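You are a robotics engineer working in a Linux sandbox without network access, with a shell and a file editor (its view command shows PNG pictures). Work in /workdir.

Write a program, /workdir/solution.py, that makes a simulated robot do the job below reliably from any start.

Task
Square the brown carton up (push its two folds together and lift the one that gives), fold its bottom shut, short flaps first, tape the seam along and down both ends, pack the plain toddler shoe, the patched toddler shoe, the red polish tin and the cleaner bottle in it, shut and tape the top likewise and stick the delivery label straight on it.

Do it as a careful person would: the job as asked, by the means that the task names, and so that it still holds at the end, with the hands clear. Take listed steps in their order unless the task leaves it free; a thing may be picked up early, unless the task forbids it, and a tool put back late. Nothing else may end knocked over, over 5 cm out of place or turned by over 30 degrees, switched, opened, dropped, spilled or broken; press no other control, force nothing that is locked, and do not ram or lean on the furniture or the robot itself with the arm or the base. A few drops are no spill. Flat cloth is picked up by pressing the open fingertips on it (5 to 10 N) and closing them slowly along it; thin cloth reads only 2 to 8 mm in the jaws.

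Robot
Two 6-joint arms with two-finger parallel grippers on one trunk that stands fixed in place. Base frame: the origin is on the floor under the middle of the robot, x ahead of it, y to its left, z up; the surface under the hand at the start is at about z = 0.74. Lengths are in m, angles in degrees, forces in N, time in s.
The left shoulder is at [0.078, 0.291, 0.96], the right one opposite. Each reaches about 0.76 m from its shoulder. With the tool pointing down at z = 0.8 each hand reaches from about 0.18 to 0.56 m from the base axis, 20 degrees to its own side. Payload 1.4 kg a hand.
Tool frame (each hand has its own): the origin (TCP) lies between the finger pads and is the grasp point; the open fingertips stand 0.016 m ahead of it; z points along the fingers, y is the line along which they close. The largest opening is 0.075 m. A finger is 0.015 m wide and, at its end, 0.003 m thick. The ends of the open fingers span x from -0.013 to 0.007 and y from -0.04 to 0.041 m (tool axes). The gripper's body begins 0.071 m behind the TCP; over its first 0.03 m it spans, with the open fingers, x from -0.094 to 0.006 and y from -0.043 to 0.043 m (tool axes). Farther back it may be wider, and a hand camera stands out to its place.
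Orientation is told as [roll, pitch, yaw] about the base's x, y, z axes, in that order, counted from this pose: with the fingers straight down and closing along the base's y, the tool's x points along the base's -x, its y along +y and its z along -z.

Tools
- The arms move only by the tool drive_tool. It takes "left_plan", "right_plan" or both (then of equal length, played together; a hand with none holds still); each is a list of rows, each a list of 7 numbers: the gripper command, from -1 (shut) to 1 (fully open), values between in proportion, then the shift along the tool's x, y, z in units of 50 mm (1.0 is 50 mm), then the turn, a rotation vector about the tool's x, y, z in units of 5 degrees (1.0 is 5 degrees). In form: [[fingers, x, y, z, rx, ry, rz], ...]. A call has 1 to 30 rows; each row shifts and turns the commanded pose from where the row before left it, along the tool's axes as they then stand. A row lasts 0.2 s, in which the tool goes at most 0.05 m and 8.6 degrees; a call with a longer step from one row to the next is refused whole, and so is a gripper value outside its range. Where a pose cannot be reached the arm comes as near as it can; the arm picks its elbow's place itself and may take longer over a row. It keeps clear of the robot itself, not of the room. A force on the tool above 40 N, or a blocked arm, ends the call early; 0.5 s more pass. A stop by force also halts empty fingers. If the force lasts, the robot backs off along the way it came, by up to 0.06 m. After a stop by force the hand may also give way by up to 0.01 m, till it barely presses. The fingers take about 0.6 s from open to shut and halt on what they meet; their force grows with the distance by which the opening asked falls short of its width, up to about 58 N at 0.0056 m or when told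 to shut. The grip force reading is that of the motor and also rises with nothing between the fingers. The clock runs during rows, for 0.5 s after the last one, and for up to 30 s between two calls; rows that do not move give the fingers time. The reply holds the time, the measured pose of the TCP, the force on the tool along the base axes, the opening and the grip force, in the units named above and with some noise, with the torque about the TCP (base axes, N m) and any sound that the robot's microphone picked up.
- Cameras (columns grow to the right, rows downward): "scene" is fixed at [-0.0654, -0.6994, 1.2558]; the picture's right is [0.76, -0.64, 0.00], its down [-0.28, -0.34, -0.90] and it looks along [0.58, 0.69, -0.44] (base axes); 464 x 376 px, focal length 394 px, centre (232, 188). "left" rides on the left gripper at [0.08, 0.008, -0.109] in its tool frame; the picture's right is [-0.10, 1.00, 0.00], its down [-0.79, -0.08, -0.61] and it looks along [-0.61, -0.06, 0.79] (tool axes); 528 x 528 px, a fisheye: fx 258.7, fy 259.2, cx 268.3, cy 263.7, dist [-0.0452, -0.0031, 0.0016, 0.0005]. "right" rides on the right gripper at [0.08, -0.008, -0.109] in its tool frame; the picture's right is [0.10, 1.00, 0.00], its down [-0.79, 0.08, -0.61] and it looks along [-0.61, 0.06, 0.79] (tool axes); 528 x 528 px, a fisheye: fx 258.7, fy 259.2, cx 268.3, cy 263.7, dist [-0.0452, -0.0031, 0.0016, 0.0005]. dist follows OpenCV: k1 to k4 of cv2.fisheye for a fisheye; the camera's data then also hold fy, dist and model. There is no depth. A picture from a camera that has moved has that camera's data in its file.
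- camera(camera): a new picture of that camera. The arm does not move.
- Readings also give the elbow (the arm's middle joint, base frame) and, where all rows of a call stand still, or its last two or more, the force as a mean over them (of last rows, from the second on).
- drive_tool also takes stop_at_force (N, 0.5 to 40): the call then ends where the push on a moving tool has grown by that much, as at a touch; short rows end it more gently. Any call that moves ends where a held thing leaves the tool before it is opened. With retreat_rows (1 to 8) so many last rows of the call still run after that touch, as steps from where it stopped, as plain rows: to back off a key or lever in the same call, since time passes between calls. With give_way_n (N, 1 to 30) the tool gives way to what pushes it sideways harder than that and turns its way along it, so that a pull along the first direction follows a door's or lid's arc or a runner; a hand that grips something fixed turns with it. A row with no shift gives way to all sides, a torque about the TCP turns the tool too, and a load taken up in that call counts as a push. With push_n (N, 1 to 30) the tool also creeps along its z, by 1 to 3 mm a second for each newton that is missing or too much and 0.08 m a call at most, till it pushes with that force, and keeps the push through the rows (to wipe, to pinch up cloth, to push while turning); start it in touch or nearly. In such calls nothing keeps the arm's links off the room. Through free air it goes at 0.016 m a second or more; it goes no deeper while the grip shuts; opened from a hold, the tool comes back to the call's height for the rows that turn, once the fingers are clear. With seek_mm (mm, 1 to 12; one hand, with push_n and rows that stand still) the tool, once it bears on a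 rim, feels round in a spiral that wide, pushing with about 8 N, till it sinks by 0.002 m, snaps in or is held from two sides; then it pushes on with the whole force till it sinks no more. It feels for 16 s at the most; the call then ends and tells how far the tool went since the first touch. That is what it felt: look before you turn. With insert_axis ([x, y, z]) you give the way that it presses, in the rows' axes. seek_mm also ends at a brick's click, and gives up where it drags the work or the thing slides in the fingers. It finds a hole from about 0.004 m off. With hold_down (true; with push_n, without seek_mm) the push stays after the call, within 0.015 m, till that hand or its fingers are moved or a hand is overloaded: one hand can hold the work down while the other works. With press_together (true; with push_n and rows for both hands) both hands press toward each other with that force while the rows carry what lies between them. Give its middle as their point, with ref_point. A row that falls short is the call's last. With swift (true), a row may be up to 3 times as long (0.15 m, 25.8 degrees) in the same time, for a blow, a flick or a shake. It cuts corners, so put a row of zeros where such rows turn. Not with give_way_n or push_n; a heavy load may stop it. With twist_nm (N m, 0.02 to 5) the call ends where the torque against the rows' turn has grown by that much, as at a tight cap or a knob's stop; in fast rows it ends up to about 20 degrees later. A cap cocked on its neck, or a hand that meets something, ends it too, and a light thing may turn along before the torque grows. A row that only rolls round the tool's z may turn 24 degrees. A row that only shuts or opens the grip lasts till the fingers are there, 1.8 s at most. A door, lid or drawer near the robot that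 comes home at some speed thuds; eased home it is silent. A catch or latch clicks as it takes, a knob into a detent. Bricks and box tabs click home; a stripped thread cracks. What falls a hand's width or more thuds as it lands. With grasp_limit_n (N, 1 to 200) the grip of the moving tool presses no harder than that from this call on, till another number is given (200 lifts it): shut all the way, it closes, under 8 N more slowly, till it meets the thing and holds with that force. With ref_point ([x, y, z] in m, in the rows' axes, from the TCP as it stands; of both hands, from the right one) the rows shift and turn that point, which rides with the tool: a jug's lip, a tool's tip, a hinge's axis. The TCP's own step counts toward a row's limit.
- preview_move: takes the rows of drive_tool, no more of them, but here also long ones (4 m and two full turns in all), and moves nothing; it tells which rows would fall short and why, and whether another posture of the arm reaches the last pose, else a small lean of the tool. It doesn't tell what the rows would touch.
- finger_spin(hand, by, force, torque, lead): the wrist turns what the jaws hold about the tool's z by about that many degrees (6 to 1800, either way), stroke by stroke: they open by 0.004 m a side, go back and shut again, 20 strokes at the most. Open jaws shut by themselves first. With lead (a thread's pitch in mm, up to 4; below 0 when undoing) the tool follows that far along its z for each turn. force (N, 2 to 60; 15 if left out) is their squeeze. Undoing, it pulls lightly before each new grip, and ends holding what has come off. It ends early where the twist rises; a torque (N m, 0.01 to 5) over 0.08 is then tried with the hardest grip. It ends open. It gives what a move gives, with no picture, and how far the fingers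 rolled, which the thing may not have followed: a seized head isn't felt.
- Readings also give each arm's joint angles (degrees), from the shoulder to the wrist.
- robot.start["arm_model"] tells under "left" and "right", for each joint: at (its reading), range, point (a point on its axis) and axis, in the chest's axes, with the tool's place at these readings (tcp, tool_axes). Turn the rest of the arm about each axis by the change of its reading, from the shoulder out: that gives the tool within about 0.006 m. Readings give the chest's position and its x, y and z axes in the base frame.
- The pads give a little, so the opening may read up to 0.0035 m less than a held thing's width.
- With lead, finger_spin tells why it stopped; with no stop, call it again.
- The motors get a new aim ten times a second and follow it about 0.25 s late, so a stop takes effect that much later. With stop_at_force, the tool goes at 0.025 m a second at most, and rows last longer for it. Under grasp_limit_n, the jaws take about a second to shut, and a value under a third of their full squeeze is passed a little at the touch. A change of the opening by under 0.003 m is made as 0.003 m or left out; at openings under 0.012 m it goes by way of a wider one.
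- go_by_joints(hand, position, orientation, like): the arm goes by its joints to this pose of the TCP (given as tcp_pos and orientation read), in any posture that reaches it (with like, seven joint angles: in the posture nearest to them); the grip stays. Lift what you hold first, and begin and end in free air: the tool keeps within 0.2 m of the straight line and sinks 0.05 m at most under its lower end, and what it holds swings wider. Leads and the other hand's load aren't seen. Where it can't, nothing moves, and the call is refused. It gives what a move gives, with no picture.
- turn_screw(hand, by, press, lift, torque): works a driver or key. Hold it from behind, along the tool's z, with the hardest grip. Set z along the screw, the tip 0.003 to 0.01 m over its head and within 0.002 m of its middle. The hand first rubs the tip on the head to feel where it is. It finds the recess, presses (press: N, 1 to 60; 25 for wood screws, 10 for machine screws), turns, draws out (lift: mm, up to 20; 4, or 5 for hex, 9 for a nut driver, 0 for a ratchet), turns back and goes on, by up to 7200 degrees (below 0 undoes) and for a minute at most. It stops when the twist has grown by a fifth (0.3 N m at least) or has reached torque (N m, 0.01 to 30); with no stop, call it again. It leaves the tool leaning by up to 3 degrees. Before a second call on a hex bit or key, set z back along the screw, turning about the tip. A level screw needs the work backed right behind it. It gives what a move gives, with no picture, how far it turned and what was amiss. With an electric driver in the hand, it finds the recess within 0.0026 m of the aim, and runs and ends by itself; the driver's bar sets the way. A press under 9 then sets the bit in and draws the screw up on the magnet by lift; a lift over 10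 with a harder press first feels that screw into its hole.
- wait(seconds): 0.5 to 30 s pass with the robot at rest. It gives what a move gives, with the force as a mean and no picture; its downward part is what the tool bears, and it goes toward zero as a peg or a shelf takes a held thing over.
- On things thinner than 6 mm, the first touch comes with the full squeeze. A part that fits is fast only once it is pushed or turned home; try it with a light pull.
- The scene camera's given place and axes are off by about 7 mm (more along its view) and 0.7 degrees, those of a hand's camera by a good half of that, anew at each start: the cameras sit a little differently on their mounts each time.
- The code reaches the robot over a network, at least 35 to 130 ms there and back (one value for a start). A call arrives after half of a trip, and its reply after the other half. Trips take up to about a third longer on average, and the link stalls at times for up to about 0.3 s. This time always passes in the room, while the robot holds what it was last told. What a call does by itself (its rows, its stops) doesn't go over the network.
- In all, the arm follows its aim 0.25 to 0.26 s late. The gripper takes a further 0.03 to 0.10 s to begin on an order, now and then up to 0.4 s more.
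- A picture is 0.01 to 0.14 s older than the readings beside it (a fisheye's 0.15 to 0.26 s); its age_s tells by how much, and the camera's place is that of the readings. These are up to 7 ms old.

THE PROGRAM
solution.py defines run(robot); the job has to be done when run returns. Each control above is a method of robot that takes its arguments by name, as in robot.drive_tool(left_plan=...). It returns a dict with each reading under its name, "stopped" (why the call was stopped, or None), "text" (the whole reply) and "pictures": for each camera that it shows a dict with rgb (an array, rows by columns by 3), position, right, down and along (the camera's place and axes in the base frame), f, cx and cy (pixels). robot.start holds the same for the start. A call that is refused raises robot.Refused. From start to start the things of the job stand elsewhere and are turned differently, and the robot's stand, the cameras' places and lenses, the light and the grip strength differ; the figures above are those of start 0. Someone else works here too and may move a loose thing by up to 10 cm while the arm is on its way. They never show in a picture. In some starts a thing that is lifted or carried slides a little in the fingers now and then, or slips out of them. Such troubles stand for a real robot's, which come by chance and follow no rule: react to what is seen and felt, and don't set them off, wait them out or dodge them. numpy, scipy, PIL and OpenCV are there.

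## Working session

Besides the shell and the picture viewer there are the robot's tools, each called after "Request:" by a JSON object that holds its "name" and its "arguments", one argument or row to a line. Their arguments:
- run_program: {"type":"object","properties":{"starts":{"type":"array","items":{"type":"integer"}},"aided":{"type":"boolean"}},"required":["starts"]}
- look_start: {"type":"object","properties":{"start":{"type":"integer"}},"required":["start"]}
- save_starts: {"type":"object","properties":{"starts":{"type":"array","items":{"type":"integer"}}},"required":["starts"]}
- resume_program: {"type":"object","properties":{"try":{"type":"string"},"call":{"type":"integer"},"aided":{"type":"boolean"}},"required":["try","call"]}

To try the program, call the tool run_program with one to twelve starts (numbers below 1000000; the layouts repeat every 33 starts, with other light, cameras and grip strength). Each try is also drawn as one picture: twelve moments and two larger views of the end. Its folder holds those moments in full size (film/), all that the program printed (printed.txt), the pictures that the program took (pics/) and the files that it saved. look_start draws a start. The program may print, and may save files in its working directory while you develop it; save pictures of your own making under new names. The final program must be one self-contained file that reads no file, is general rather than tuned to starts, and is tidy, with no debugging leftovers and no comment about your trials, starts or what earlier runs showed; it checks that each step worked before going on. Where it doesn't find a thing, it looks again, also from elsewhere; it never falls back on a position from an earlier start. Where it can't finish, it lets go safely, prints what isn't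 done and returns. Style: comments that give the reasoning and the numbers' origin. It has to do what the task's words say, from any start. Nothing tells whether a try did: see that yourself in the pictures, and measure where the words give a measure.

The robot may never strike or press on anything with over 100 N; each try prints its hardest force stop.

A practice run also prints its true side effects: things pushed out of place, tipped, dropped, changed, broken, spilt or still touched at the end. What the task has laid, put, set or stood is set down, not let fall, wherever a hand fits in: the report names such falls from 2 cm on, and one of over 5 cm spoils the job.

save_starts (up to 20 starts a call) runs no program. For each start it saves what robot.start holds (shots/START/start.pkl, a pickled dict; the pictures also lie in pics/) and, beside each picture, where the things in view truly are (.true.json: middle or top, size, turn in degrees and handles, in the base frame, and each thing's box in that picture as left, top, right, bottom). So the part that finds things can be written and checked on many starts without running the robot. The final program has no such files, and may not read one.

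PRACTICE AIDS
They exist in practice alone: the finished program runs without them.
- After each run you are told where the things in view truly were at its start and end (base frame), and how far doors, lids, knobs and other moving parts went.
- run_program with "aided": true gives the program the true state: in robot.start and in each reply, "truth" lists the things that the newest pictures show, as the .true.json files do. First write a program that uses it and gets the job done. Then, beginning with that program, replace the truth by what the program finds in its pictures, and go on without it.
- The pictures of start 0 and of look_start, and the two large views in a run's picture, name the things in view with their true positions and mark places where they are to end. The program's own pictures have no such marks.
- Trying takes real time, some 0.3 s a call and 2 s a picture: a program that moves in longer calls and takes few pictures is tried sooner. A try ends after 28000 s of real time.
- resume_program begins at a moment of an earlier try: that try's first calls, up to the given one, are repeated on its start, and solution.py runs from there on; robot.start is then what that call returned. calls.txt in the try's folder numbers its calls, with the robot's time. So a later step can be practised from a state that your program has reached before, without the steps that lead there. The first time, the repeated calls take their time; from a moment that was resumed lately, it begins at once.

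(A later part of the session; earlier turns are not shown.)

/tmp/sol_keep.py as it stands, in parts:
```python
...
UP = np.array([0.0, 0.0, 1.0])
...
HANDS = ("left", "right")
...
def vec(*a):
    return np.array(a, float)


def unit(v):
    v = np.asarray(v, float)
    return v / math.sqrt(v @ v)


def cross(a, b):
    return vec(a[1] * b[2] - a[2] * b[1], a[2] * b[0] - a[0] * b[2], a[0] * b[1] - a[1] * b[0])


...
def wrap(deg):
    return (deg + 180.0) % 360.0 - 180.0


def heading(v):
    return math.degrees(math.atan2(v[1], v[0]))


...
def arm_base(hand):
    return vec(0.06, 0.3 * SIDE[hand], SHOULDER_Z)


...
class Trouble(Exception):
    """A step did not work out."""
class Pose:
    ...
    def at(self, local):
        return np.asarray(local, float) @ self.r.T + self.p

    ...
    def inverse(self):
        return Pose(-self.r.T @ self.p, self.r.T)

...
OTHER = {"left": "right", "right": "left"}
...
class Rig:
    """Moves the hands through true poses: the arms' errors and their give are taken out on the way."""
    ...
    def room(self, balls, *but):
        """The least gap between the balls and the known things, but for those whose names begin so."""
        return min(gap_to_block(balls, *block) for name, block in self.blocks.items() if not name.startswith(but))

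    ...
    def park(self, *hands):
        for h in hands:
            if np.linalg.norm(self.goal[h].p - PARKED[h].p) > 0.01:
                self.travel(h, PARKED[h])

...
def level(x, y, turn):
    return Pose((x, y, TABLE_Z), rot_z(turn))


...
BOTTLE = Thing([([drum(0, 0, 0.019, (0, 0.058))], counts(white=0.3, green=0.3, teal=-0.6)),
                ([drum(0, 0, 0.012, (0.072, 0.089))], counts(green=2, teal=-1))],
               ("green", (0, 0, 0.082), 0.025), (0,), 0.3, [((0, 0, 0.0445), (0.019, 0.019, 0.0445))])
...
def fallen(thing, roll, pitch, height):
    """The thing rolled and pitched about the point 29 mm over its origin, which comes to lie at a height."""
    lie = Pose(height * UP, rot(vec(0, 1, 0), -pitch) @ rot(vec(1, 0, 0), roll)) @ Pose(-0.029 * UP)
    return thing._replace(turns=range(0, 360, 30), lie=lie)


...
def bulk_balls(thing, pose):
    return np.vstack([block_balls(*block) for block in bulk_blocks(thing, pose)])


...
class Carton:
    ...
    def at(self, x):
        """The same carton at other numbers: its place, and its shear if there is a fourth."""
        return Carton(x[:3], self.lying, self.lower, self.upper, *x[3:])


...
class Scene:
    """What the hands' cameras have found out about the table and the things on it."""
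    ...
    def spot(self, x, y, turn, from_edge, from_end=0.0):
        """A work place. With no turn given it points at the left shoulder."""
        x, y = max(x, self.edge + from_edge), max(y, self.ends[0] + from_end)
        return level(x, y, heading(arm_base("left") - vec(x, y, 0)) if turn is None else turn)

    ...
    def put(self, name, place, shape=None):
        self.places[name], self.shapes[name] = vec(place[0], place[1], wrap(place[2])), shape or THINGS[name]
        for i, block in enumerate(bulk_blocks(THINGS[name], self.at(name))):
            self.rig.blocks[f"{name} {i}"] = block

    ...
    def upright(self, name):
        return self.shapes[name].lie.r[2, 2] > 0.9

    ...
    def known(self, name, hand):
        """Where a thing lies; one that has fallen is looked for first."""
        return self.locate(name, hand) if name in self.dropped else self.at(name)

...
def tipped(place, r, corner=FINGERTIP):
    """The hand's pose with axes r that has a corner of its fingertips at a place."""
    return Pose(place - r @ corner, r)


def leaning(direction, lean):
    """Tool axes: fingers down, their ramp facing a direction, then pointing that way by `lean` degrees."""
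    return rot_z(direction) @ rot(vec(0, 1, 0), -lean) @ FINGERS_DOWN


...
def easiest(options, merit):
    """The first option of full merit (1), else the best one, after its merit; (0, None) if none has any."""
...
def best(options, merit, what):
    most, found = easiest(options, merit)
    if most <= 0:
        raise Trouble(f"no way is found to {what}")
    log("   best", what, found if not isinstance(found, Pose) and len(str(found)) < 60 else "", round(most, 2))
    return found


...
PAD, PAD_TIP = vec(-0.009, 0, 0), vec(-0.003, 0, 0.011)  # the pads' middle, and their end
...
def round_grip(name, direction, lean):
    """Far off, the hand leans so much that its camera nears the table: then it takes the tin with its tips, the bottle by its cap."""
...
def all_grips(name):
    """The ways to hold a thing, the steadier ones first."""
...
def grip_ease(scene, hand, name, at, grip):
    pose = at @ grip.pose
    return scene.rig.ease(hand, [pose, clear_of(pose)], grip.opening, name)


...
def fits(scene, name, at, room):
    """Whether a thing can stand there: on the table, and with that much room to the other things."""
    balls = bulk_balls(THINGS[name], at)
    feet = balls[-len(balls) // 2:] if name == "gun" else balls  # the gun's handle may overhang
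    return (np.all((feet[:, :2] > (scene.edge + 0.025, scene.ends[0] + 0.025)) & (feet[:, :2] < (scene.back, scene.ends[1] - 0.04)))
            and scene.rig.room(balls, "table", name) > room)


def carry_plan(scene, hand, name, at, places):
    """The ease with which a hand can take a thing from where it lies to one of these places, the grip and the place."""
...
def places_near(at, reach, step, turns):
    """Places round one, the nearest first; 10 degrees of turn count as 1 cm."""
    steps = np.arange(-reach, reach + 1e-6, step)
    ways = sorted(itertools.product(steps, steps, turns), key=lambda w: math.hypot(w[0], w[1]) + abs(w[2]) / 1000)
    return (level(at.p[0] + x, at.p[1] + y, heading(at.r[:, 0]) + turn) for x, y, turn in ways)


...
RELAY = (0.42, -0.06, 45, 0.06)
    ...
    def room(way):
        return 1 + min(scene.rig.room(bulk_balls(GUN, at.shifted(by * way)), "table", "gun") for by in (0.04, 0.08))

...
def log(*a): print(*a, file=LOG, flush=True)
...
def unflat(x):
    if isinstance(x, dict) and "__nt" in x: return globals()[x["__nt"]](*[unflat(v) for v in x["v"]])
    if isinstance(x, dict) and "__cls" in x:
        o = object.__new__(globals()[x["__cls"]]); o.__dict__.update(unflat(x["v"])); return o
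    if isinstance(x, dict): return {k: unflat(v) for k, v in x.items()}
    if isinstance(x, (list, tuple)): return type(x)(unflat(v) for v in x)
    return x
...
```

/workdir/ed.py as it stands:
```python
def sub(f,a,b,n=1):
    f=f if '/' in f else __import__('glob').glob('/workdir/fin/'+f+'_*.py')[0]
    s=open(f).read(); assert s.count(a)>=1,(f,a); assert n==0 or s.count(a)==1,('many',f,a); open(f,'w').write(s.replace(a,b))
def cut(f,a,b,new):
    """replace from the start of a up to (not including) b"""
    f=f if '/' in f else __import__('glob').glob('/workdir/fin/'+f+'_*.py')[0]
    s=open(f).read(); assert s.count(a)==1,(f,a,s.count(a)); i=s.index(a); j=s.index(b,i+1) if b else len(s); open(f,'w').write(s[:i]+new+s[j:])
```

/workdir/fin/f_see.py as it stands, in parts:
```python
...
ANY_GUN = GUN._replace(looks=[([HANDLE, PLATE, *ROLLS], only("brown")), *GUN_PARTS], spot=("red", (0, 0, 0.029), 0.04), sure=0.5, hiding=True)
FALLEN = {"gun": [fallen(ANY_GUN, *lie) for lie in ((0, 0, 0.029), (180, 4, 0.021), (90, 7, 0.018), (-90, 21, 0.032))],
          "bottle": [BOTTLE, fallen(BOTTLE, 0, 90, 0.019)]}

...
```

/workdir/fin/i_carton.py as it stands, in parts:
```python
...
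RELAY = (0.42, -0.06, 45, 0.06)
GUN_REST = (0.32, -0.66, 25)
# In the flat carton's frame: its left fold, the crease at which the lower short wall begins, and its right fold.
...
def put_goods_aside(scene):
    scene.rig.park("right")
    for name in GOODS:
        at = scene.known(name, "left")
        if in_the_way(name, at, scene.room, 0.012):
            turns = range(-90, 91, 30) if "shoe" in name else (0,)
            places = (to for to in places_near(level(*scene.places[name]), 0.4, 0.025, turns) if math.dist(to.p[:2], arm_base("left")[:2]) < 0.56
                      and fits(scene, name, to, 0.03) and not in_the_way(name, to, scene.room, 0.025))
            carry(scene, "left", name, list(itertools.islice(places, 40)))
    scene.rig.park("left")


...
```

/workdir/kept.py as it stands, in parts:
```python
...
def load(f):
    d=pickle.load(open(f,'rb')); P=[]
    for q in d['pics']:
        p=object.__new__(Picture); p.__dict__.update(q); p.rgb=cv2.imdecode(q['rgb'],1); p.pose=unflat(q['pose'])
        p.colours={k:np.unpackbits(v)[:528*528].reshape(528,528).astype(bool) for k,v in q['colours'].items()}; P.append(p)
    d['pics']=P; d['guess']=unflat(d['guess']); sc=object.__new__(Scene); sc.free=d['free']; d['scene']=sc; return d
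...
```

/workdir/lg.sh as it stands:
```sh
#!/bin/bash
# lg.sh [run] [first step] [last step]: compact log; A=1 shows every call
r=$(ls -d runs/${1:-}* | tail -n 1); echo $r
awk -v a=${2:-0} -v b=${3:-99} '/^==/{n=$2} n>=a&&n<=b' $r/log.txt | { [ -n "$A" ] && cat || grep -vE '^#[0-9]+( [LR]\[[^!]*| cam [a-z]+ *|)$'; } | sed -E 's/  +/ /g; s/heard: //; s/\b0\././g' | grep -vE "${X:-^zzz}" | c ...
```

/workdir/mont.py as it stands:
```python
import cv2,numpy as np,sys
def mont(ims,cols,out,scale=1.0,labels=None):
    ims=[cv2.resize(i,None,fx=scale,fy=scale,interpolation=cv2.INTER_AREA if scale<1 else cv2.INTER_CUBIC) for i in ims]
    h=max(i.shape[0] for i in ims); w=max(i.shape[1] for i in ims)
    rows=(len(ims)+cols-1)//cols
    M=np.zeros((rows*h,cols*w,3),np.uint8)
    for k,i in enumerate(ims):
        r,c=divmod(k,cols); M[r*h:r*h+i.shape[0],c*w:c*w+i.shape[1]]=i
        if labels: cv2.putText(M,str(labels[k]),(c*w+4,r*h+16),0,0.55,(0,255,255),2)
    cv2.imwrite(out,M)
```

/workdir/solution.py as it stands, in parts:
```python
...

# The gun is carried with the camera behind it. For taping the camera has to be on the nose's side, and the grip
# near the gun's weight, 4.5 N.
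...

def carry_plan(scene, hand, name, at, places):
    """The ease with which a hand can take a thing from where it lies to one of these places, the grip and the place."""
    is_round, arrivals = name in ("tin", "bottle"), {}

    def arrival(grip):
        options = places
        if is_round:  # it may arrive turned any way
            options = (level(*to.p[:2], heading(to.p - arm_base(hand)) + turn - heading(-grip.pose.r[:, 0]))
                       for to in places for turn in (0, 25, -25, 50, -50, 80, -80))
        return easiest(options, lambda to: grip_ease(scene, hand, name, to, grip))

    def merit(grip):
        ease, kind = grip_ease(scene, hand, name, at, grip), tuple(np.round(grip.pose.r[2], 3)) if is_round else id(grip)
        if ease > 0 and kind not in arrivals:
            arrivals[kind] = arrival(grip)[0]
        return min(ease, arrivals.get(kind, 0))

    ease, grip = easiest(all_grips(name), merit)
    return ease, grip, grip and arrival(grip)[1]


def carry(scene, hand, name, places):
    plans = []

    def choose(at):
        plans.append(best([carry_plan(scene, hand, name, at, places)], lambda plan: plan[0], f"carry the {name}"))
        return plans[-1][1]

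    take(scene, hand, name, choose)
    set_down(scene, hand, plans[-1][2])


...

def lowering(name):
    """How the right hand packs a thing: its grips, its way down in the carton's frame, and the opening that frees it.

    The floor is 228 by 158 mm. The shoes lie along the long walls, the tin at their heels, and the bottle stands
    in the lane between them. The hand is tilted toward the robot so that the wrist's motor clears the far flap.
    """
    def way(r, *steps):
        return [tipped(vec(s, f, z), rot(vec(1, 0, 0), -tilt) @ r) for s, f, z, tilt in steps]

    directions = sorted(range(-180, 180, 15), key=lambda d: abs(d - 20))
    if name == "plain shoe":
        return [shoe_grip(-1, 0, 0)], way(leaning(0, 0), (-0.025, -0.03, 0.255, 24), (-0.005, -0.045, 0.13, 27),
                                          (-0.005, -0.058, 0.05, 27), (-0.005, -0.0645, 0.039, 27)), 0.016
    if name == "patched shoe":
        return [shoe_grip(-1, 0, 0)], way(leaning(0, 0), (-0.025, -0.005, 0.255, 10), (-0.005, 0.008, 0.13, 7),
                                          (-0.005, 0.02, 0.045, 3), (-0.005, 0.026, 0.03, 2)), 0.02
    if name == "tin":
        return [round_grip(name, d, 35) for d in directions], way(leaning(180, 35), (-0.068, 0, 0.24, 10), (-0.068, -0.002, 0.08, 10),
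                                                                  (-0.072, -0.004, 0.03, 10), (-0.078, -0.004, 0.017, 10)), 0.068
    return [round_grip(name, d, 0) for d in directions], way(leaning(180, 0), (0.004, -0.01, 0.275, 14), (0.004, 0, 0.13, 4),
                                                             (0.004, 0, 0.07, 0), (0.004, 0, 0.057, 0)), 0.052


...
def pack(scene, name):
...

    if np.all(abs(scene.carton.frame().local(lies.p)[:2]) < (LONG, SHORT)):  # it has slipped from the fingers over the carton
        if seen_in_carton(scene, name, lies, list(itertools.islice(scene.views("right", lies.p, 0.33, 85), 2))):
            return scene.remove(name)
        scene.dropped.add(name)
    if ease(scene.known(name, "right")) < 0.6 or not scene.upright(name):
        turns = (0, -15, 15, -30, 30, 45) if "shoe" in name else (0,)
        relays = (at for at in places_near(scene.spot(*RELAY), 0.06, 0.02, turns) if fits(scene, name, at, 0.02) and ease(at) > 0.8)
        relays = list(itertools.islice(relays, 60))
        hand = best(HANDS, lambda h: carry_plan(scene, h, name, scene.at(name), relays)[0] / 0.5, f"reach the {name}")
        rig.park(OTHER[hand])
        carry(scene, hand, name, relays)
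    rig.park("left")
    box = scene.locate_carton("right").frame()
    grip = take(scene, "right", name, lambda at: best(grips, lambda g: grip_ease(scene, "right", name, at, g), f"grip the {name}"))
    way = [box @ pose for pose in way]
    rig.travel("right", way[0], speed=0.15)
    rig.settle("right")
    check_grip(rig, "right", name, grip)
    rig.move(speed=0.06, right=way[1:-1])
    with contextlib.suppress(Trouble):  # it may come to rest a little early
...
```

```bash
cd /workdir && ls *.py | tr '\n' ' '; grep -l "FALLEN\[.bottle" *.py; cat t_fall*.py 2>/dev/null | head -40; ./lg.sh 126_start112 17 17 | grep -v "stops so far" | cut -c1-170 | head -20; grep -h "TROUBLE.*left the tool" -B3 runs/11[3479]_*/log.txt runs/126*/log.txt | grep -c TROUBLE; python3 - <<'E'
import glob,re,collections
C=collections.Counter(); n=0; S=collections.Counter()
for f in sorted(glob.glob('runs/11[479]_start*/log.txt')+glob.glob('runs/126_start*/log.txt')):
    n+=1; last=None; k=0
    for l in open(f):
        m=re.match(r'   search (.*?) -?\d',l)
        if m: last=m.group(1)
        if l.startswith('TROUBLE') and 'left the tool' in l: C[last, l.split('|')[1].strip()[15:50]]+=1; k+=1
    S[k]+=1
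print(n,S); [print(k,v) for k,v in sorted(C.items())]
E
```

```text
ba0.py ba1.py ba2.py dry.py dumptrue.py ed.py exp_pack.py final.py fitk.py go.py kept.py lay.py mont.py o1.py o10.py o11.py o12.py o13.py o14.py o15.py o16.py o17.py o18.py o19.py o2.py o20.py o21.py o3.py o4.py o5.py o6.py o7.py o8.py o9.py off.py reach.py shape.py show.py solution.py surv.py sv.py t1.py t2.py t3.py t_body.py t_body2.py t_body3.py t_cal.py t_cal2.py t_cams.py t_fall.py t_find.py t_fit.py t_gun.py t_k.py t_k2.py t_k3.py t_lab.py t_leg.py t_model.py t_piv.py t_rec.py t_state.py t_tin.py t_tint.py t_true.py t_x.py tops.py unused.py vlib.py zoom.py exec(open('kept.py').read())
import time
class R: blocks={}
def true_box_(d): return (.42,-.11)
def prep(d):
    P=d['pics']; t=table_tint(P)
    for p in P:
        shown=p.colours['shown']; sort_colours(p,t,np.array([[5,5,5,0.01]])); p.colours['shown']=shown
        for k in ('white','paper','dark','paint'): p.colours[k]&=shown
    sc=d['scene']; sc.rig=R(); sc.rig.blocks={'carton':(Pose(vec(*true_box_(d),.8)),vec(.15,.15,.1)),'tin':(Pose((.45,.2,.75)),vec(.3,.2,.1))}; sc.places={}; sc.shapes=dict(THINGS); sc.dropped={'gun'}
    return sc,P
log=print
imgs=[]
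for f in sys.argv[1:]:
    d=load(f); sc,P=prep(d); SPY=type('S',(),dict(now=d['truth']))()
    T=d['truth'].get('red tape gun'); print(f,len(P),T and {k:T[k] for k in T if k in('centre','yaw','tilt','handles','size')})
    t0=time.time(); ALL=FALLEN['gun']; res=[]
    for sh in ALL:
        FALLEN['gun']=[sh]; sc.dropped={'gun'}; sc.places={}; sc.search('gun',P)
    FALLEN['gun']=ALL; sc.dropped={'gun'}; sc.places={}; log=lambda *a:None; t0=time.time(); ok=sc.search('gun',P); log=print; print(ok,'%.1fs'%(time.time()-t0))
    for p in P[:2]:
        img=draw(p,placed_looks(sc.shapes['gun'].looks[:1],sc.at('gun')),(0,255,255)) if ok else p.rgb[...,::-1].copy()
        imgs.append(img)
n=4; imgs+=[np.zeros_like(imgs[0])]*(-len(imgs)%n)
cv2.imwrite('v/m1.png',cv2.resize(np.vstack([np.hstack(imgs[i:i+n]) for i in range(0,len(imgs),n)]),None,fx=.85,fy=.85,interpolation=cv2.INTER_AREA))
runs/126_start112
== 17 pack the bottle call 569 t1019 cpu49
 best reach the bottle left .48
 search bottle .570 .258 155 q0.47 [1. . .]
TROUBLE no way is found to carry the bottle | best < choose < take < carry < pack
 carton .377 -.293 97 shear -2 q0.97
== 17 pack the bottle call 586 t1040 cpu50
TROUBLE no way is found to reach the bottle | best < pack
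 carton .377 -.293 97 shear -2 q0.96
== 17 pack the bottle call 599 t1053 cpu51
TROUBLE no way is found to reach the bottle | best < pack
 carton .376 -.293 97 shear -2 q0.96
== 17 pack the bottle call 612 t1066 cpu51
TROUBLE no way is found to reach the bottle | best < pack
 carton .377 -.293 96 shear -2 q0.96
== 17 pack the bottle call 625 t1079 cpu52
TROUBLE no way is found to reach the bottle | best < pack
 carton .377 -.292 97 shear -2 q0.96
== 17 pack the bottle call 638 t1092 cpu53
TROUBLE no way is found to reach the bottle | best < pack
17
48 Counter({0: 37, 1: 6, 2: 4, 3: 1})
('bottle', 'take < pack') 1
('bottle', 'travel < set_down < carry < put_goo') 1
('gun', 'take < tape') 1
('gun', 'travel < set_down < carry < put_gun') 1
('patched shoe', 'take < carry < pack') 2
('patched shoe', 'take < pack') 2
('patched shoe', 'travel < pack') 1
('patched shoe', 'travel < set_down < carry < pack') 1
('plain shoe', 'take < pack') 1
('plain shoe', 'travel < pack') 1
('plain shoe', 'travel < set_down < carry < pack') 1
('tin', 'take < carry < put_goods_aside') 1
('tin', 'take < pack') 1
('tin', 'travel < pack') 1
('tin', 'travel < set_down < carry < pack') 1
```

```bash
cd /workdir && python3 - <<'E'
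from ed import *
sub('h','''# The gun is carried with the camera behind it.''','''def lying_grip(direction, lean):
    """The fallen bottle, round its middle. Jaws that come askew swing it into line as they shut."""
    pose = tipped(0.02 * UP, leaning(direction, lean), (PAD + PAD_TIP) / 2)
    return round_grip("bottle", 0, 0)._replace(pose=LYING_BOTTLE.lie.inverse() @ pose)


# The gun is carried with the camera behind it.''')
sub('f','''FALLEN = {"gun"''','''LYING_BOTTLE = fallen(BOTTLE, 0, 90, 0.019)  # its cap points along -x
FALLEN = {"gun"''')
sub('f','[BOTTLE, fallen(BOTTLE, 0, 90, 0.019)]','[BOTTLE, LYING_BOTTLE]')
sub('h','''def carry_plan(scene, hand, name, at, places):''','''def carry_plan(scene, hand, name, at, places, grips=None):''')
sub('h','''name in ("tin", "bottle"), {}''','''name in ("tin", "bottle") and not grips, {}''')
sub('h','easiest(all_grips(name), merit)','easiest(grips or all_grips(name), merit)')
sub('h','def carry(scene, hand, name, places):','def carry(scene, hand, name, places, grips=None):')
sub('h','best([carry_plan(scene, hand, name, at, places)]','best([carry_plan(scene, hand, name, at, places, grips)]')
sub('h','''def lowering(name):''','''def turn_bottle(scene):
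    """The fallen bottle can be stood up only from its cap's side: it is laid within easy reach, as nearly that way round as can be."""
    grips = [lying_grip(end + askew, lean) for askew in (0, 20, -20, 35, -35) for lean in (0, 20, 35, 48, 58, -20, -35, -50) for end in (0, 180)]

    def places(hand, turn):
        near = (level(*at.p[:2], heading(at.p - arm_base(hand)) + turn) @ LYING_BOTTLE.lie for at in places_near(scene.spot(*BOTTLE_REST), 0.21, 0.03, (0,)))
        return list(itertools.islice((at for at in near if fits(scene, "bottle", at, 0.04)), 8))

    options = ((hand, places(hand, turn)) for turn in (0, 30, -30, 60, -60, 100, -100, 140, -140, 180) for hand in HANDS)
    hand, to = best(options, lambda o: carry_plan(scene, o[0], "bottle", scene.at("bottle"), o[1], grips)[0] / 0.3, "reach the fallen bottle")
    scene.rig.park(OTHER[hand])
    carry(scene, hand, "bottle", to, grips)
    scene.dropped.add("bottle")  # it may roll
    scene.known("bottle", hand)


def bring(scene, name, places):
    """Stands a thing at one of these places, with the hand that can."""
    for turns_left in (3, 2, 1, 0):
        ease, hand = easiest(HANDS, lambda h: carry_plan(scene, h, name, scene.at(name), places)[0] / 0.5)
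        if scene.upright(name) or ease > 0.8 or not turns_left:
            break
        turn_bottle(scene)
    if hand is None:
        raise Trouble(f"no way is found to reach the {name}")
    scene.rig.park(OTHER[hand])
    carry(scene, hand, name, places)


def lowering(name):''')
sub('h','''        relays = list(itertools.islice(relays, 60))
        hand = best(HANDS, lambda h: carry_plan(scene, h, name, scene.at(name), relays)[0] / 0.5, f"reach the {name}")
        rig.park(OTHER[hand])
        carry(scene, hand, name, relays)
''','''        bring(scene, name, list(itertools.islice(relays, 60)))
''')
sub('i','''            carry(scene, "left", name, list(itertools.islice(places, 40)))
    scene.rig.park("left")''','''            bring(scene, name, list(itertools.islice(places, 40)))
    scene.rig.park(*HANDS)''')
sub('i','''GUN_REST =''','''BOTTLE_REST = (0.4, 0.08, 0, 0.08)
GUN_REST =''')
E
cat > t_bot.py <<'E'
exec(open('kept.py').read())
import time
log=lambda *a:None
rng=np.random.default_rng(int(sys.argv[1])); R=collections.Counter()
def fake_carry(scene,hand,name,places,grips=None):
    e,g,to=carry_plan(scene,hand,name,scene.at(name),places,grips)
    if e<=0: raise Trouble('carry')
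    if grips:
        hp=to@g.pose; y=hp.r[:,1]; ax=to.r[:,2]; a=unit(cross(y,UP)); a=a if a@ax>0 else -a
        mid=to.at((0,0,.029)); scene.put(name,(*mid[:2],heading(-a)),LYING_BOTTLE); trail.append('%s%.1f>%.0f'%(hand[0],e,wrap(heading(-a)-heading(mid-arm_base(hand)))))
    else: scene.put(name,(*to.p[:2],0)); trail.append('%s%.1f!'%(hand[0],e))
carry=fake_carry; Rig.park=lambda *a:None; Scene.known=lambda s,n,h:(s.dropped.discard(n),s.at(n))[1]
for f in sorted(glob.glob('runs/11[479]_start*/states.pkl'))[int(sys.argv[1])::2]:
    S=[v for v in pickle.load(open(f,'rb')).values() if v[1]==17]
    if not S: continue
    for k in range(4):
        sc=unflat(pickle.loads(zlib.decompress(S[0][2]))); name='bottle'; a=sc.places[name][:2]; b=sc.spot(*RELAY).p[:2]
        for _ in range(100):
            p=a+(b-a)*rng.choice([0,0,rng.uniform(),rng.uniform(),1])+rng.normal(size=2)*0.04; sc.put(name,(*p,rng.uniform(-180,180)),LYING_BOTTLE)
            if fits(sc,name,sc.at(name),0.0): break
        grips=lowering(name)[0]; ease=lambda at:max(grip_ease(sc,'right',name,at,g) for g in grips[:7])
        relays=list(itertools.islice((at for at in places_near(sc.spot(*RELAY),0.06,0.02,(0,)) if fits(sc,name,at,0.02) and ease(at)>0.8),60))
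        trail=[]; t0=time.time(); pl=sc.places[name].copy(); room=sc.rig.room(bulk_balls(BOTTLE,sc.at(name)),'table',name)
        try: bring(sc,name,relays); ok=len(trail)
        except Trouble as e: ok='fail'
        R[ok]+=1
        if ok=='fail' or ok>2: print(f[5:17],pl.round(2),'dist %.2f rel %.0f room %.3f'%(np.linalg.norm(pl[:2]-arm_base('left')[:2]),wrap(pl[2]-heading(vec(*pl[:2],0)-arm_base('left'))),room),trail,ok,'%.0fs'%(time.time()-t0),flush=True)
print(R)
E
(timeout 560 python3 t_bot.py 0 > /tmp/b0 2>&1 & timeout 560 python3 t_bot.py 1 > /tmp/b1 2>&1; wait); cat /tmp/b0 /tmp/b1
```

```text
114_start33/ [  0.69  -0.02 148.59] dist 0.70 rel 176 room 0.033 [] fail 0s
114_start33/ [   0.72   -0.   -135.26] dist 0.73 rel -111 room 0.016 [] fail 0s
114_start40/ [  0.49   0.14 167.78] dist 0.46 rel -172 room 0.016 ['l0.7>-65', 'l1.0>0', 'r1.0!'] 3 0s
117_start69/ [ 0.41 -0.08 22.1 ] dist 0.52 rel 69 room 0.054 ['l1.0>-35', 'l1.0>0', 'r1.0!'] 3 0s
117_start80/ [  0.59   0.35 148.54] dist 0.54 rel 143 room 0.012 ['l0.9>-35', 'l1.0>0', 'r1.0!'] 3 0s
117_start82/ [   0.71   -0.02 -154.68] dist 0.73 rel -129 room 0.060 [] fail 0s
117_start82/ [   0.5    -0.06 -146.61] dist 0.57 rel -107 room 0.064 ['l1.0>-95', 'l1.0>0', 'r1.0!'] 3 0s
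117_start82/ [   0.72   -0.06 -114.14] dist 0.75 rel -86 room 0.073 [] fail 0s
119_start91/ [   0.56    0.06 -107.22] dist 0.56 rel -82 room 0.077 ['l0.8>-35', 'l1.0>0', 'r1.0!'] 3 0s
119_start93/ [  0.77  -0.02 -84.71] dist 0.78 rel -60 room 0.004 [] fail 0s
119_start93/ [ 0.73 -0.04 77.94] dist 0.75 rel 105 room 0.034 [] fail 0s
119_start93/ [   0.7     0.   -140.46] dist 0.71 rel -115 room 0.073 [] fail 0s
119_start95/ [ 0.48  0.   70.31] dist 0.52 rel 105 room 0.095 ['l1.0>-35', 'l1.0>0', 'r1.0!'] 3 0s
Counter({2: 35, 1: 24, 'fail': 7, 3: 6})
114_start41/ [ 0.45 -0.05 62.45] dist 0.52 rel 104 room 0.053 ['l1.0>-35', 'l1.0>0', 'r1.0!'] 3 0s
114_start41/ [ 0.43 -0.03 96.67] dist 0.49 rel 139 room 0.066 ['l1.0>-35', 'l1.0>0', 'r1.0!'] 3 0s
114_start41/ [   0.74   -0.09 -177.9 ] dist 0.79 rel -148 room 0.036 [] fail 0s
117_start81/ [  0.71   0.12 -49.43] dist 0.67 rel -34 room 0.008 [] fail 0s
117_start81/ [ 0.78  0.15 -8.25] dist 0.73 rel 4 room 0.013 [] fail 0s
117_start83/ [  0.39  -0.02 101.79] dist 0.46 rel 146 room 0.084 ['l0.9>-35', 'l1.0>0', 'r1.0!'] 3 0s
117_start87/ [   0.7     0.01 -144.82] dist 0.70 rel -120 room 0.060 [] fail 0s
117_start87/ [   0.71   -0.03 -102.08] dist 0.73 rel -76 room 0.040 [] fail 0s
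117_start87/ [   0.71    0.02 -172.27] dist 0.70 rel -149 room 0.045 [] fail 0s
119_start92/ [   0.74    0.19 -134.35] dist 0.69 rel -125 room 0.049 [] fail 0s
119_start92/ [   0.73    0.14 -109.17] dist 0.69 rel -96 room 0.057 [] fail 0s
Counter({1: 32, 2: 21, 'fail': 8, 3: 3})
```

```bash
cd /workdir && ls && wc -l fin/*.py && cat go.py && cat dryall.sh
```

```text
__pycache__
ba0.py
ba1.py
ba2.py
build.sh
ctx.sh
dev
dry.py
dryall.sh
dumptrue.py
ed.py
exp_pack.py
fin
fin_107
fin_117
fin_119
final.py
fitk.py
go.py
kept.py
last.sh
lay.py
lg.sh
mont.py
o1.py
o10.py
o11.py
o12.py
o13.py
o14.py
o15.py
o16.py
o17.py
o18.py
o19.py
o2.py
o20.py
o21.py
o3.py
o4.py
o5.py
o6.py
o7.py
o8.py
o9.py
off.py
pics
probe
reach.py
runs
shape.py
shots
show.py
solution.py
src
st
start0
sum.sh
surv.py
sv.py
t1.py
t2.py
t3.py
t_body.py
t_body2.py
t_body3.py
t_bot.py
t_cal.py
t_cal2.py
t_cams.py
t_fall.py
t_find.py
t_fit.py
t_gun.py
t_k.py
t_k2.py
t_k3.py
t_lab.py
t_leg.py
t_model.py
t_piv.py
t_rec.py
t_state.py
t_tin.py
t_tint.py
t_true.py
t_x.py
tops.py
unused.py
v
vlib.py
zoom.py
   211 fin/a_kin.py
    29 fin/b_cam.py
    57 fin/c_shape.py
   244 fin/d_rig.py
   103 fin/e_calib.py
   282 fin/f_see.py
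   258 fin/g_scene.py
   292 fin/h_goods.py
   446 fin/i_carton.py
   345 fin/j_seal.py
   103 fin/k_job.py
  2370 total
# go.py [run call] [until=N] [halt=0] [dry=0] [end=file]: build the development program, and dry-run it when it resumes
import sys,glob,pickle,subprocess
opt=dict(a.split('=') for a in sys.argv[1:] if '=' in a); pos=[a for a in sys.argv[1:] if '=' not in a]; R=None
if pos:
    run=sorted(glob.glob('runs/'+pos[0]+'*'))[0]; S=pickle.load(open(run+'/states.pkl','rb'))
    R=[v for v in S.values() if v[1]==int(pos[1])][int(opt.get('nth',0))]; print(run,'call',R[0])
src=''.join(open(f).read() for f in sorted(glob.glob('fin/[a-z]_*.py')))+open('dev/spy.py').read()
if 'end' in opt: src+=open(opt['end']).read()
src+='UNTIL = %s\nHALT = %s\nRESUME = %r\n'%(opt.get('until',-1),opt.get('halt',1),R)
open('solution.py','w').write(src); compile(src,'solution.py','exec')
if R and opt.get('dry','1')=='1': subprocess.run('python3 dry.py',shell=True)
#!/bin/bash
cd /workdir; ls ${@:-st/*.pkl} | xargs -P2 -n1 python3 dry.py | sort -n | cut -c1-230
```

```bash
cd /workdir && python3 go.py halt=0 && time ./dryall.sh
```

```text
0 dry to step 23 19s over 23r:11.6 near {} 23:TROUBLE  the right hand cannot reach [0.254 0.091 0.862] | _command < _command < command < move < roll < tape
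1 dry to step 28 20s over 23r:8.8 near {} 
2 dry to step 23 17s over 23r:11.7 near {} 23:TROUBLE  the right hand cannot reach [0.254 0.091 0.858] | _command < _command < command < move < roll < tape
3 dry to step 28 21s over 4r:2.3 23r:9.3 near {} 
4 dry to step 28 25s over 4r:1.2 23r:8.8 near {} 
5 dry to step 23 24s over 23r:12.1 near {} 23:TROUBLE  the right hand cannot reach [0.254 0.09  0.873] | _command < _command < command < move < roll < tape
6 dry to step 28 18s over 23r:9.2 near {} 
7 dry to step 28 21s over 23r:9.3 near {} 
8 dry to step 28 19s over 23r:7.3 near {} 
9 dry to step 23 17s over 4r:0.1 23r:10.8 near {} 23:TROUBLE  the right hand cannot reach [0.28  0.061 0.888] | _command < _command < command < move < roll < tape
10 dry to step 28 20s over 23r:7.2 near {} 
11 dry to step 28 21s over 23r:7.1 near {} 16:carry the tin  0.4
12 dry to step 11 13s over  near {} 11:TROUBLE  the right hand finds no free way to [ 0.354 -0.691  0.809] | travel < set_down < put_gun_down < put_gun_aside
13 dry to step 28 21s over 23r:9.8 near {} 
14 dry to step 28 19s over 4r:0.1 23r:8.6 near {} 
15 dry to step 23 18s over 23r:10.5 near {} 23:TROUBLE  the right hand cannot reach [0.281 0.085 0.868] | _command < _command < command < move < roll < tape
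16 dry to step 28 18s over 23r:10.2 near {} 
17 dry to step 23 17s over 23r:12.4 near {} 23:TROUBLE  the right hand cannot reach [0.253 0.092 0.868] | _command < _command < command < move < roll < tape
18 dry to step 23 16s over 23r:12.2 near {} 23:TROUBLE  the right hand cannot reach [0.255 0.09  0.857] | _command < _command < command < move < roll < tape
19 dry to step 23 27s over 23r:11 near {} 23:TROUBLE  the right hand cannot reach [0.28  0.061 0.888] | _command < _command < command < move < roll < tape
21 dry to step 28 20s over 23r:10.3 near {} 
31 dry to step 23 19s over 23r:12.6 near {} 23:TROUBLE  the right hand cannot reach [0.254 0.091 0.858] | _command < _command < command < move < roll < tape
real	3m45.968s
user	7m0.869s
sys	0m1.555s
```

```bash
cd /workdir && cat fin/h_goods.py
```

```text
def tipped(place, r, corner=FINGERTIP):
    """The hand's pose with axes r that has a corner of its fingertips at a place."""
    return Pose(place - r @ corner, r)


def leaning(direction, lean):
    """Tool axes: fingers down, their ramp facing a direction, then pointing that way by `lean` degrees."""
    return rot_z(direction) @ rot(vec(0, 1, 0), -lean) @ FINGERS_DOWN


def clear_of(pose, by=0.06):
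    """Where the hand comes from, and goes back to."""
    return pose.shifted(by * unit(UP - pose.r[:, 2]))


def easiest(options, merit):
    """The first option of full merit (1), else the best one, after its merit; (0, None) if none has any."""
    found = (0.0, None)
    for option in options:
        found = max(found, (merit(option), option), key=lambda f: f[0])
        if found[0] >= 1:
            break
    return found


def best(options, merit, what):
    most, found = easiest(options, merit)
    if most <= 0:
        raise Trouble(f"no way is found to {what}")
    log("   best", what, found if not isinstance(found, Pose) and len(str(found)) < 60 else "", round(most, 2))
    return found


# How a thing is held: the hand's pose in the thing's frame, the opening to come with, the least and the most
# that the jaws read on it, and their force.
Grip = collections.namedtuple("Grip", "pose opening widths force")
PAD, PAD_TIP = vec(-0.009, 0, 0), vec(-0.003, 0, 0.011)  # the pads' middle, and their end


def shoe_grip(side, ramp, lean):
    """A shoe's sides taper, and it slips from a grip across them. So one finger goes inside and pinches the collar;
    with the hand tilted by 13 degrees, as the collar is, the shoe stays level."""
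    tip = vec(-0.043 if ramp == 0 else -0.037, 0.02 * side, 0.02)
    return Grip(tipped(tip, rot(vec(1, 0, 0), 13 * side) @ leaning(ramp, lean)), 0.029, (0.0012, 0.012), 35)


def round_grip(name, direction, lean):
    """Far off, the hand leans so much that its camera nears the table: then it takes the tin with its tips, the bottle by its cap."""
    if name == "tin":
        height, width, point = (0.02, 0.058, PAD) if lean <= 52 else (0.016, 0.058, PAD_TIP)
    else:
        height, width, point = (0.05 if lean else 0.064, 0.038, PAD) if lean <= 60 else (0.08, 0.024, PAD_TIP)
    return Grip(tipped(height * UP, leaning(direction, lean), point), 0.075, (width - 0.006, width + 0.003), 20)


def lying_grip(direction, lean):
    """The fallen bottle, round its middle. Jaws that come askew swing it into line as they shut."""
    pose = tipped(0.02 * UP, leaning(direction, lean), (PAD + PAD_TIP) / 2)
    return round_grip("bottle", 0, 0)._replace(pose=LYING_BOTTLE.lie.inverse() @ pose)


# The gun is carried with the camera behind it. For taping the camera has to be on the nose's side, and the grip
# near the gun's weight, 4.5 N.
GUN_CARRY = Grip(Pose((0, 0, 0.031), leaning(0, 0)), 0.06, (0.015, 0.026), 200)
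GUN_WORK = GUN_CARRY._replace(pose=Pose((0.035, 0, 0.029), leaning(180, 0)))
ROLLER, ROLLER_RADIUS = vec(0.229, -0.033, 0.029), 0.008  # as felt against the carton, with the give of the grip


def gun_grip(along, ramp, lean):
    return GUN_CARRY._replace(pose=tipped(vec(along, 0, 0.028), leaning(ramp, lean), PAD))


def all_grips(name):
    """The ways to hold a thing, the steadier ones first."""
    if name == "gun":
        ways = [(0, 20), (0, 35), (0, 48), (180, 0), (180, 15), (180, 28), (0, 0), (0, -15), (180, -20), (180, -35)]
        return [GUN_CARRY, GUN_WORK] + [gun_grip(along, *way) for along in (0, 0.03, -0.035) for way in ways]
    if "shoe" in name:
        return [shoe_grip(side, ramp, lean) for lean in (0, 10, 20, 30) for ramp in (0, 180) for side in (1, -1)]
    leans = (0, 20, 35, 45, 52, 55) if name == "tin" else (0, 20, 35, 45, 52, 60, 68, 75, -45)
    return [round_grip(name, direction, lean) for lean in leans for direction in range(0, 360, 15 if lean < 50 else 5)]


def grip_ease(scene, hand, name, at, grip):
    pose = at @ grip.pose
    return scene.rig.ease(hand, [pose, clear_of(pose)], grip.opening, name)


def take(scene, hand, name, choose):
    """Grips a thing and lifts it; `choose` gives the grip for the place where it is found. Returns that grip."""
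    rig = scene.rig
    at = scene.locate(name, hand)
    for _ in range(5):
        grip = choose(at)
        rig.fingers(**{hand: grip.opening})
        rig.travel(hand, clear_of(at @ grip.pose))
        rig.settle(hand)
        # Someone may have moved it meanwhile: go on only if it is still before the fingers.
        at = scene.locate(name, hand, [scene.look(hand)])
        pose = at @ grip.pose
        if np.linalg.norm(clear_of(pose).p - rig.goal[hand].p) < 0.012 and np.linalg.norm(turn_between(pose.r, rig.goal[hand].r)) < 10:
            break
    else:
        raise Trouble(f"the {name} does not stay in one place")
    rig.move(speed=0.05, rest=1, **{hand: [clear_of(pose), pose]})
    with contextlib.suppress(Trouble):  # the pinch may lever a shoe against the table for a moment; the grip's width decides
        rig.fingers(rows=7, force=grip.force, **{hand: 0})
    check_grip(rig, hand, name, grip)
    scene.remove(name)
    note_held(scene, hand, name, grip)
    rig.move(speed=0.06, **{hand: pose.shifted(0.045 * UP)})
    check_grip(rig, hand, name, grip)
    return grip


def note_held(scene, hand, name, grip):
    inverse = grip.pose.inverse()
    load = Load(placed(inverse, bulk_balls(THINGS[name], Pose((0, 0, 0)))))
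    if name == "gun":
        load = load._replace(weight=4.5, middle=inverse.at((0.11, 0.015, 0.029)), point=inverse.at(ROLLER))
    scene.rig.load[hand], scene.held[hand] = load, (name, grip)


def check_grip(rig, hand, name, grip):
    if not grip.widths[0] < rig.opening(hand) < grip.widths[1]:
        raise Trouble(f"the {name} is not in the {hand} hand as it should be")


def release(scene, hand, opening):
    scene.rig.load[hand], scene.held[hand] = NO_LOAD, None
    scene.rig.fingers(rows=4, **{hand: opening})


def set_down(scene, hand, to):
    rig, (name, grip) = scene.rig, scene.held[hand]
    pose = to @ grip.pose
    rig.travel(hand, pose.shifted(0.04 * UP), speed=0.15)
    rig.settle(hand)
    check_grip(rig, hand, name, grip)
    rig.move(speed=0.06, **{hand: pose.shifted(0.012 * UP)})
    rig.load[hand] = rig.load[hand]._replace(weight=0.0)  # the table takes it over
    rig.move(speed=0.03, rest=2, **{hand: pose.shifted(0.004 * ("shoe" in name) * UP)})  # a shoe sags in the pinch
    scene.put(name, (*to.p[:2], heading(to.r[:, 0])))
    release(scene, hand, min(grip.opening, 0.022) if "shoe" in name else grip.opening)
    rig.move(speed=0.08, **{hand: clear_of(pose)})


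def fits(scene, name, at, room):
    """Whether a thing can stand there: on the table, and with that much room to the other things."""
    balls = bulk_balls(THINGS[name], at)
    feet = balls[-len(balls) // 2:] if name == "gun" else balls  # the gun's handle may overhang
    return (np.all((feet[:, :2] > (scene.edge + 0.025, scene.ends[0] + 0.025)) & (feet[:, :2] < (scene.back, scene.ends[1] - 0.04)))
            and scene.rig.room(balls, "table", name) > room)


def carry_plan(scene, hand, name, at, places, grips=None):
    """The ease with which a hand can take a thing from where it lies to one of these places, the grip and the place."""
    is_round, arrivals = name in ("tin", "bottle") and not grips, {}

    def arrival(grip):
        options = places
        if is_round:  # it may arrive turned any way
            options = (level(*to.p[:2], heading(to.p - arm_base(hand)) + turn - heading(-grip.pose.r[:, 0]))
                       for to in places for turn in (0, 25, -25, 50, -50, 80, -80))
        return easiest(options, lambda to: grip_ease(scene, hand, name, to, grip))

    def merit(grip):
        ease, kind = grip_ease(scene, hand, name, at, grip), tuple(np.round(grip.pose.r[2], 3)) if is_round else id(grip)
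        if ease > 0 and kind not in arrivals:
            arrivals[kind] = arrival(grip)[0]
        return min(ease, arrivals.get(kind, 0))

    ease, grip = easiest(grips or all_grips(name), merit)
    return ease, grip, grip and arrival(grip)[1]


def carry(scene, hand, name, places, grips=None):
    plans = []

    def choose(at):
        plans.append(best([carry_plan(scene, hand, name, at, places, grips)], lambda plan: plan[0], f"carry the {name}"))
        return plans[-1][1]

    take(scene, hand, name, choose)
    set_down(scene, hand, plans[-1][2])


def places_near(at, reach, step, turns):
    """Places round one, the nearest first; 10 degrees of turn count as 1 cm."""
    steps = np.arange(-reach, reach + 1e-6, step)
    ways = sorted(itertools.product(steps, steps, turns), key=lambda w: math.hypot(w[0], w[1]) + abs(w[2]) / 1000)
    return (level(at.p[0] + x, at.p[1] + y, heading(at.r[:, 0]) + turn) for x, y, turn in ways)


def turn_bottle(scene):
    """The fallen bottle can be stood up only from its cap's side: it is laid within easy reach, as nearly that way round as can be."""
    grips = [lying_grip(end + askew, lean) for askew in (0, 20, -20, 35, -35) for lean in (0, 20, 35, 48, 58, -20, -35, -50) for end in (0, 180)]

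    def places(hand, turn):
        near = (level(*at.p[:2], heading(at.p - arm_base(hand)) + turn) @ LYING_BOTTLE.lie for at in places_near(scene.spot(*BOTTLE_REST), 0.21, 0.03, (0,)))
        return list(itertools.islice((at for at in near if fits(scene, "bottle", at, 0.04)), 8))

    options = ((hand, places(hand, turn)) for turn in (0, 30, -30, 60, -60, 100, -100, 140, -140, 180) for hand in HANDS)
    hand, to = best(options, lambda o: carry_plan(scene, o[0], "bottle", scene.at("bottle"), o[1], grips)[0] / 0.3, "reach the fallen bottle")
    scene.rig.park(OTHER[hand])
    carry(scene, hand, "bottle", to, grips)
    scene.dropped.add("bottle")  # it may roll
    scene.known("bottle", hand)


def bring(scene, name, places):
    """Stands a thing at one of these places, with the hand that can."""
    for turns_left in (3, 2, 1, 0):
        ease, hand = easiest(HANDS, lambda h: carry_plan(scene, h, name, scene.at(name), places)[0] / 0.5)
        if scene.upright(name) or ease > 0.8 or not turns_left:
            break
        turn_bottle(scene)
    if hand is None:
        raise Trouble(f"no way is found to reach the {name}")
    scene.rig.park(OTHER[hand])
    carry(scene, hand, name, places)


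def lowering(name):
    """How the right hand packs a thing: its grips, its way down in the carton's frame, and the opening that frees it.

    The floor is 228 by 158 mm. The shoes lie along the long walls, the tin at their heels, and the bottle stands
    in the lane between them. The hand is tilted toward the robot so that the wrist's motor clears the far flap.
    """
    def way(r, *steps):
        return [tipped(vec(s, f, z), rot(vec(1, 0, 0), -tilt) @ r) for s, f, z, tilt in steps]

    directions = sorted(range(-180, 180, 15), key=lambda d: abs(d - 20))
    if name == "plain shoe":
        return [shoe_grip(-1, 0, 0)], way(leaning(0, 0), (-0.025, -0.03, 0.255, 24), (-0.005, -0.045, 0.13, 27),
                                          (-0.005, -0.058, 0.05, 27), (-0.005, -0.0645, 0.039, 27)), 0.016
    if name == "patched shoe":
        return [shoe_grip(-1, 0, 0)], way(leaning(0, 0), (-0.025, -0.005, 0.255, 10), (-0.005, 0.008, 0.13, 7),
                                          (-0.005, 0.02, 0.045, 3), (-0.005, 0.026, 0.03, 2)), 0.02
    if name == "tin":
        return [round_grip(name, d, 35) for d in directions], way(leaning(180, 35), (-0.068, 0, 0.24, 10), (-0.068, -0.002, 0.08, 10),
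                                                                  (-0.072, -0.004, 0.03, 10), (-0.078, -0.004, 0.017, 10)), 0.068
    return [round_grip(name, d, 0) for d in directions], way(leaning(180, 0), (0.004, -0.01, 0.275, 14), (0.004, 0, 0.13, 4),
                                                             (0.004, 0, 0.07, 0), (0.004, 0, 0.057, 0)), 0.052


def seen_in_carton(scene, name, at, pictures):
    """Whether the pictures show a thing about there, on the carton's floor. Its shade takes off some colour."""
    def model(x):
        return placed_looks(THINGS[name].looks, level(*x).shifted(0.008 * UP))

    x, agrees = fit(pictures, model, (*at.p[:2], heading(at.r[:, 0])), (0.008, 0.008, 8), scene.on_table, halvings=2)
    keep("packed " + name, pictures, at, x)  # dev
    log("   seen", name, "q%.2f" % agrees)
    return agrees > THINGS[name].sure / 2


def pack(scene, name):
    """The left hand can't reach into the carton, nor the right one to the goods: the table between them is the relay."""
    rig, (grips, way, opening) = scene.rig, lowering(name)
    lies = scene.at(name)

    def ease(at):
        return max(grip_ease(scene, "right", name, at, grip) for grip in grips[:7])

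    if np.all(abs(scene.carton.frame().local(lies.p)[:2]) < (LONG, SHORT)):  # it has slipped from the fingers over the carton
        if seen_in_carton(scene, name, lies, list(itertools.islice(scene.views("right", lies.p, 0.33, 85), 2))):
            return scene.remove(name)
        scene.dropped.add(name)
    if ease(scene.known(name, "right")) < 0.6 or not scene.upright(name):
        turns = (0, -15, 15, -30, 30, 45) if "shoe" in name else (0,)
        relays = (at for at in places_near(scene.spot(*RELAY), 0.06, 0.02, turns) if fits(scene, name, at, 0.02) and ease(at) > 0.8)
        bring(scene, name, list(itertools.islice(relays, 60)))
    rig.park("left")
    box = scene.locate_carton("right").frame()
    grip = take(scene, "right", name, lambda at: best(grips, lambda g: grip_ease(scene, "right", name, at, g), f"grip the {name}"))
    way = [box @ pose for pose in way]
    rig.travel("right", way[0], speed=0.15)
    rig.settle("right")
    check_grip(rig, "right", name, grip)
    rig.move(speed=0.06, right=way[1:-1])
    with contextlib.suppress(Trouble):  # it may come to rest a little early
        rig.move(speed=0.03, rest=1, right=way[-1])
    release(scene, "right", opening)
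    lies = way[-1] @ grip.pose.inverse()
    scene.places[name] = vec(*lies.p[:2], heading(lies.r[:, 0]))
    rig.move(speed=0.08, right=[way[-1].shifted(-0.025 * way[-1].r[:, 2]), way[1], way[0]])
    log("   packed", peek(name, box))
    if not seen_in_carton(scene, name, lies, [scene.look("right")]):
        raise Trouble(f"the {name} is not to be seen in the carton")
```

```bash
cd /workdir && python3 go.py 126_start112 17 halt=0 2>&1 | tail -5; ls runs | tail -14
```

```text
resume dry to step 17 1s over  near {} 17:TROUBLE  no way is found to reach the fallen bottle | best < turn_bottle < bring < pack
runs/126_start112 call 569
119_start98
121_start96
126_start1008
126_start1026
126_start1030
126_start1032
126_start1047
126_start1063
126_start1065
126_start1068
126_start1085
126_start1094
126_start1095
126_start112
```

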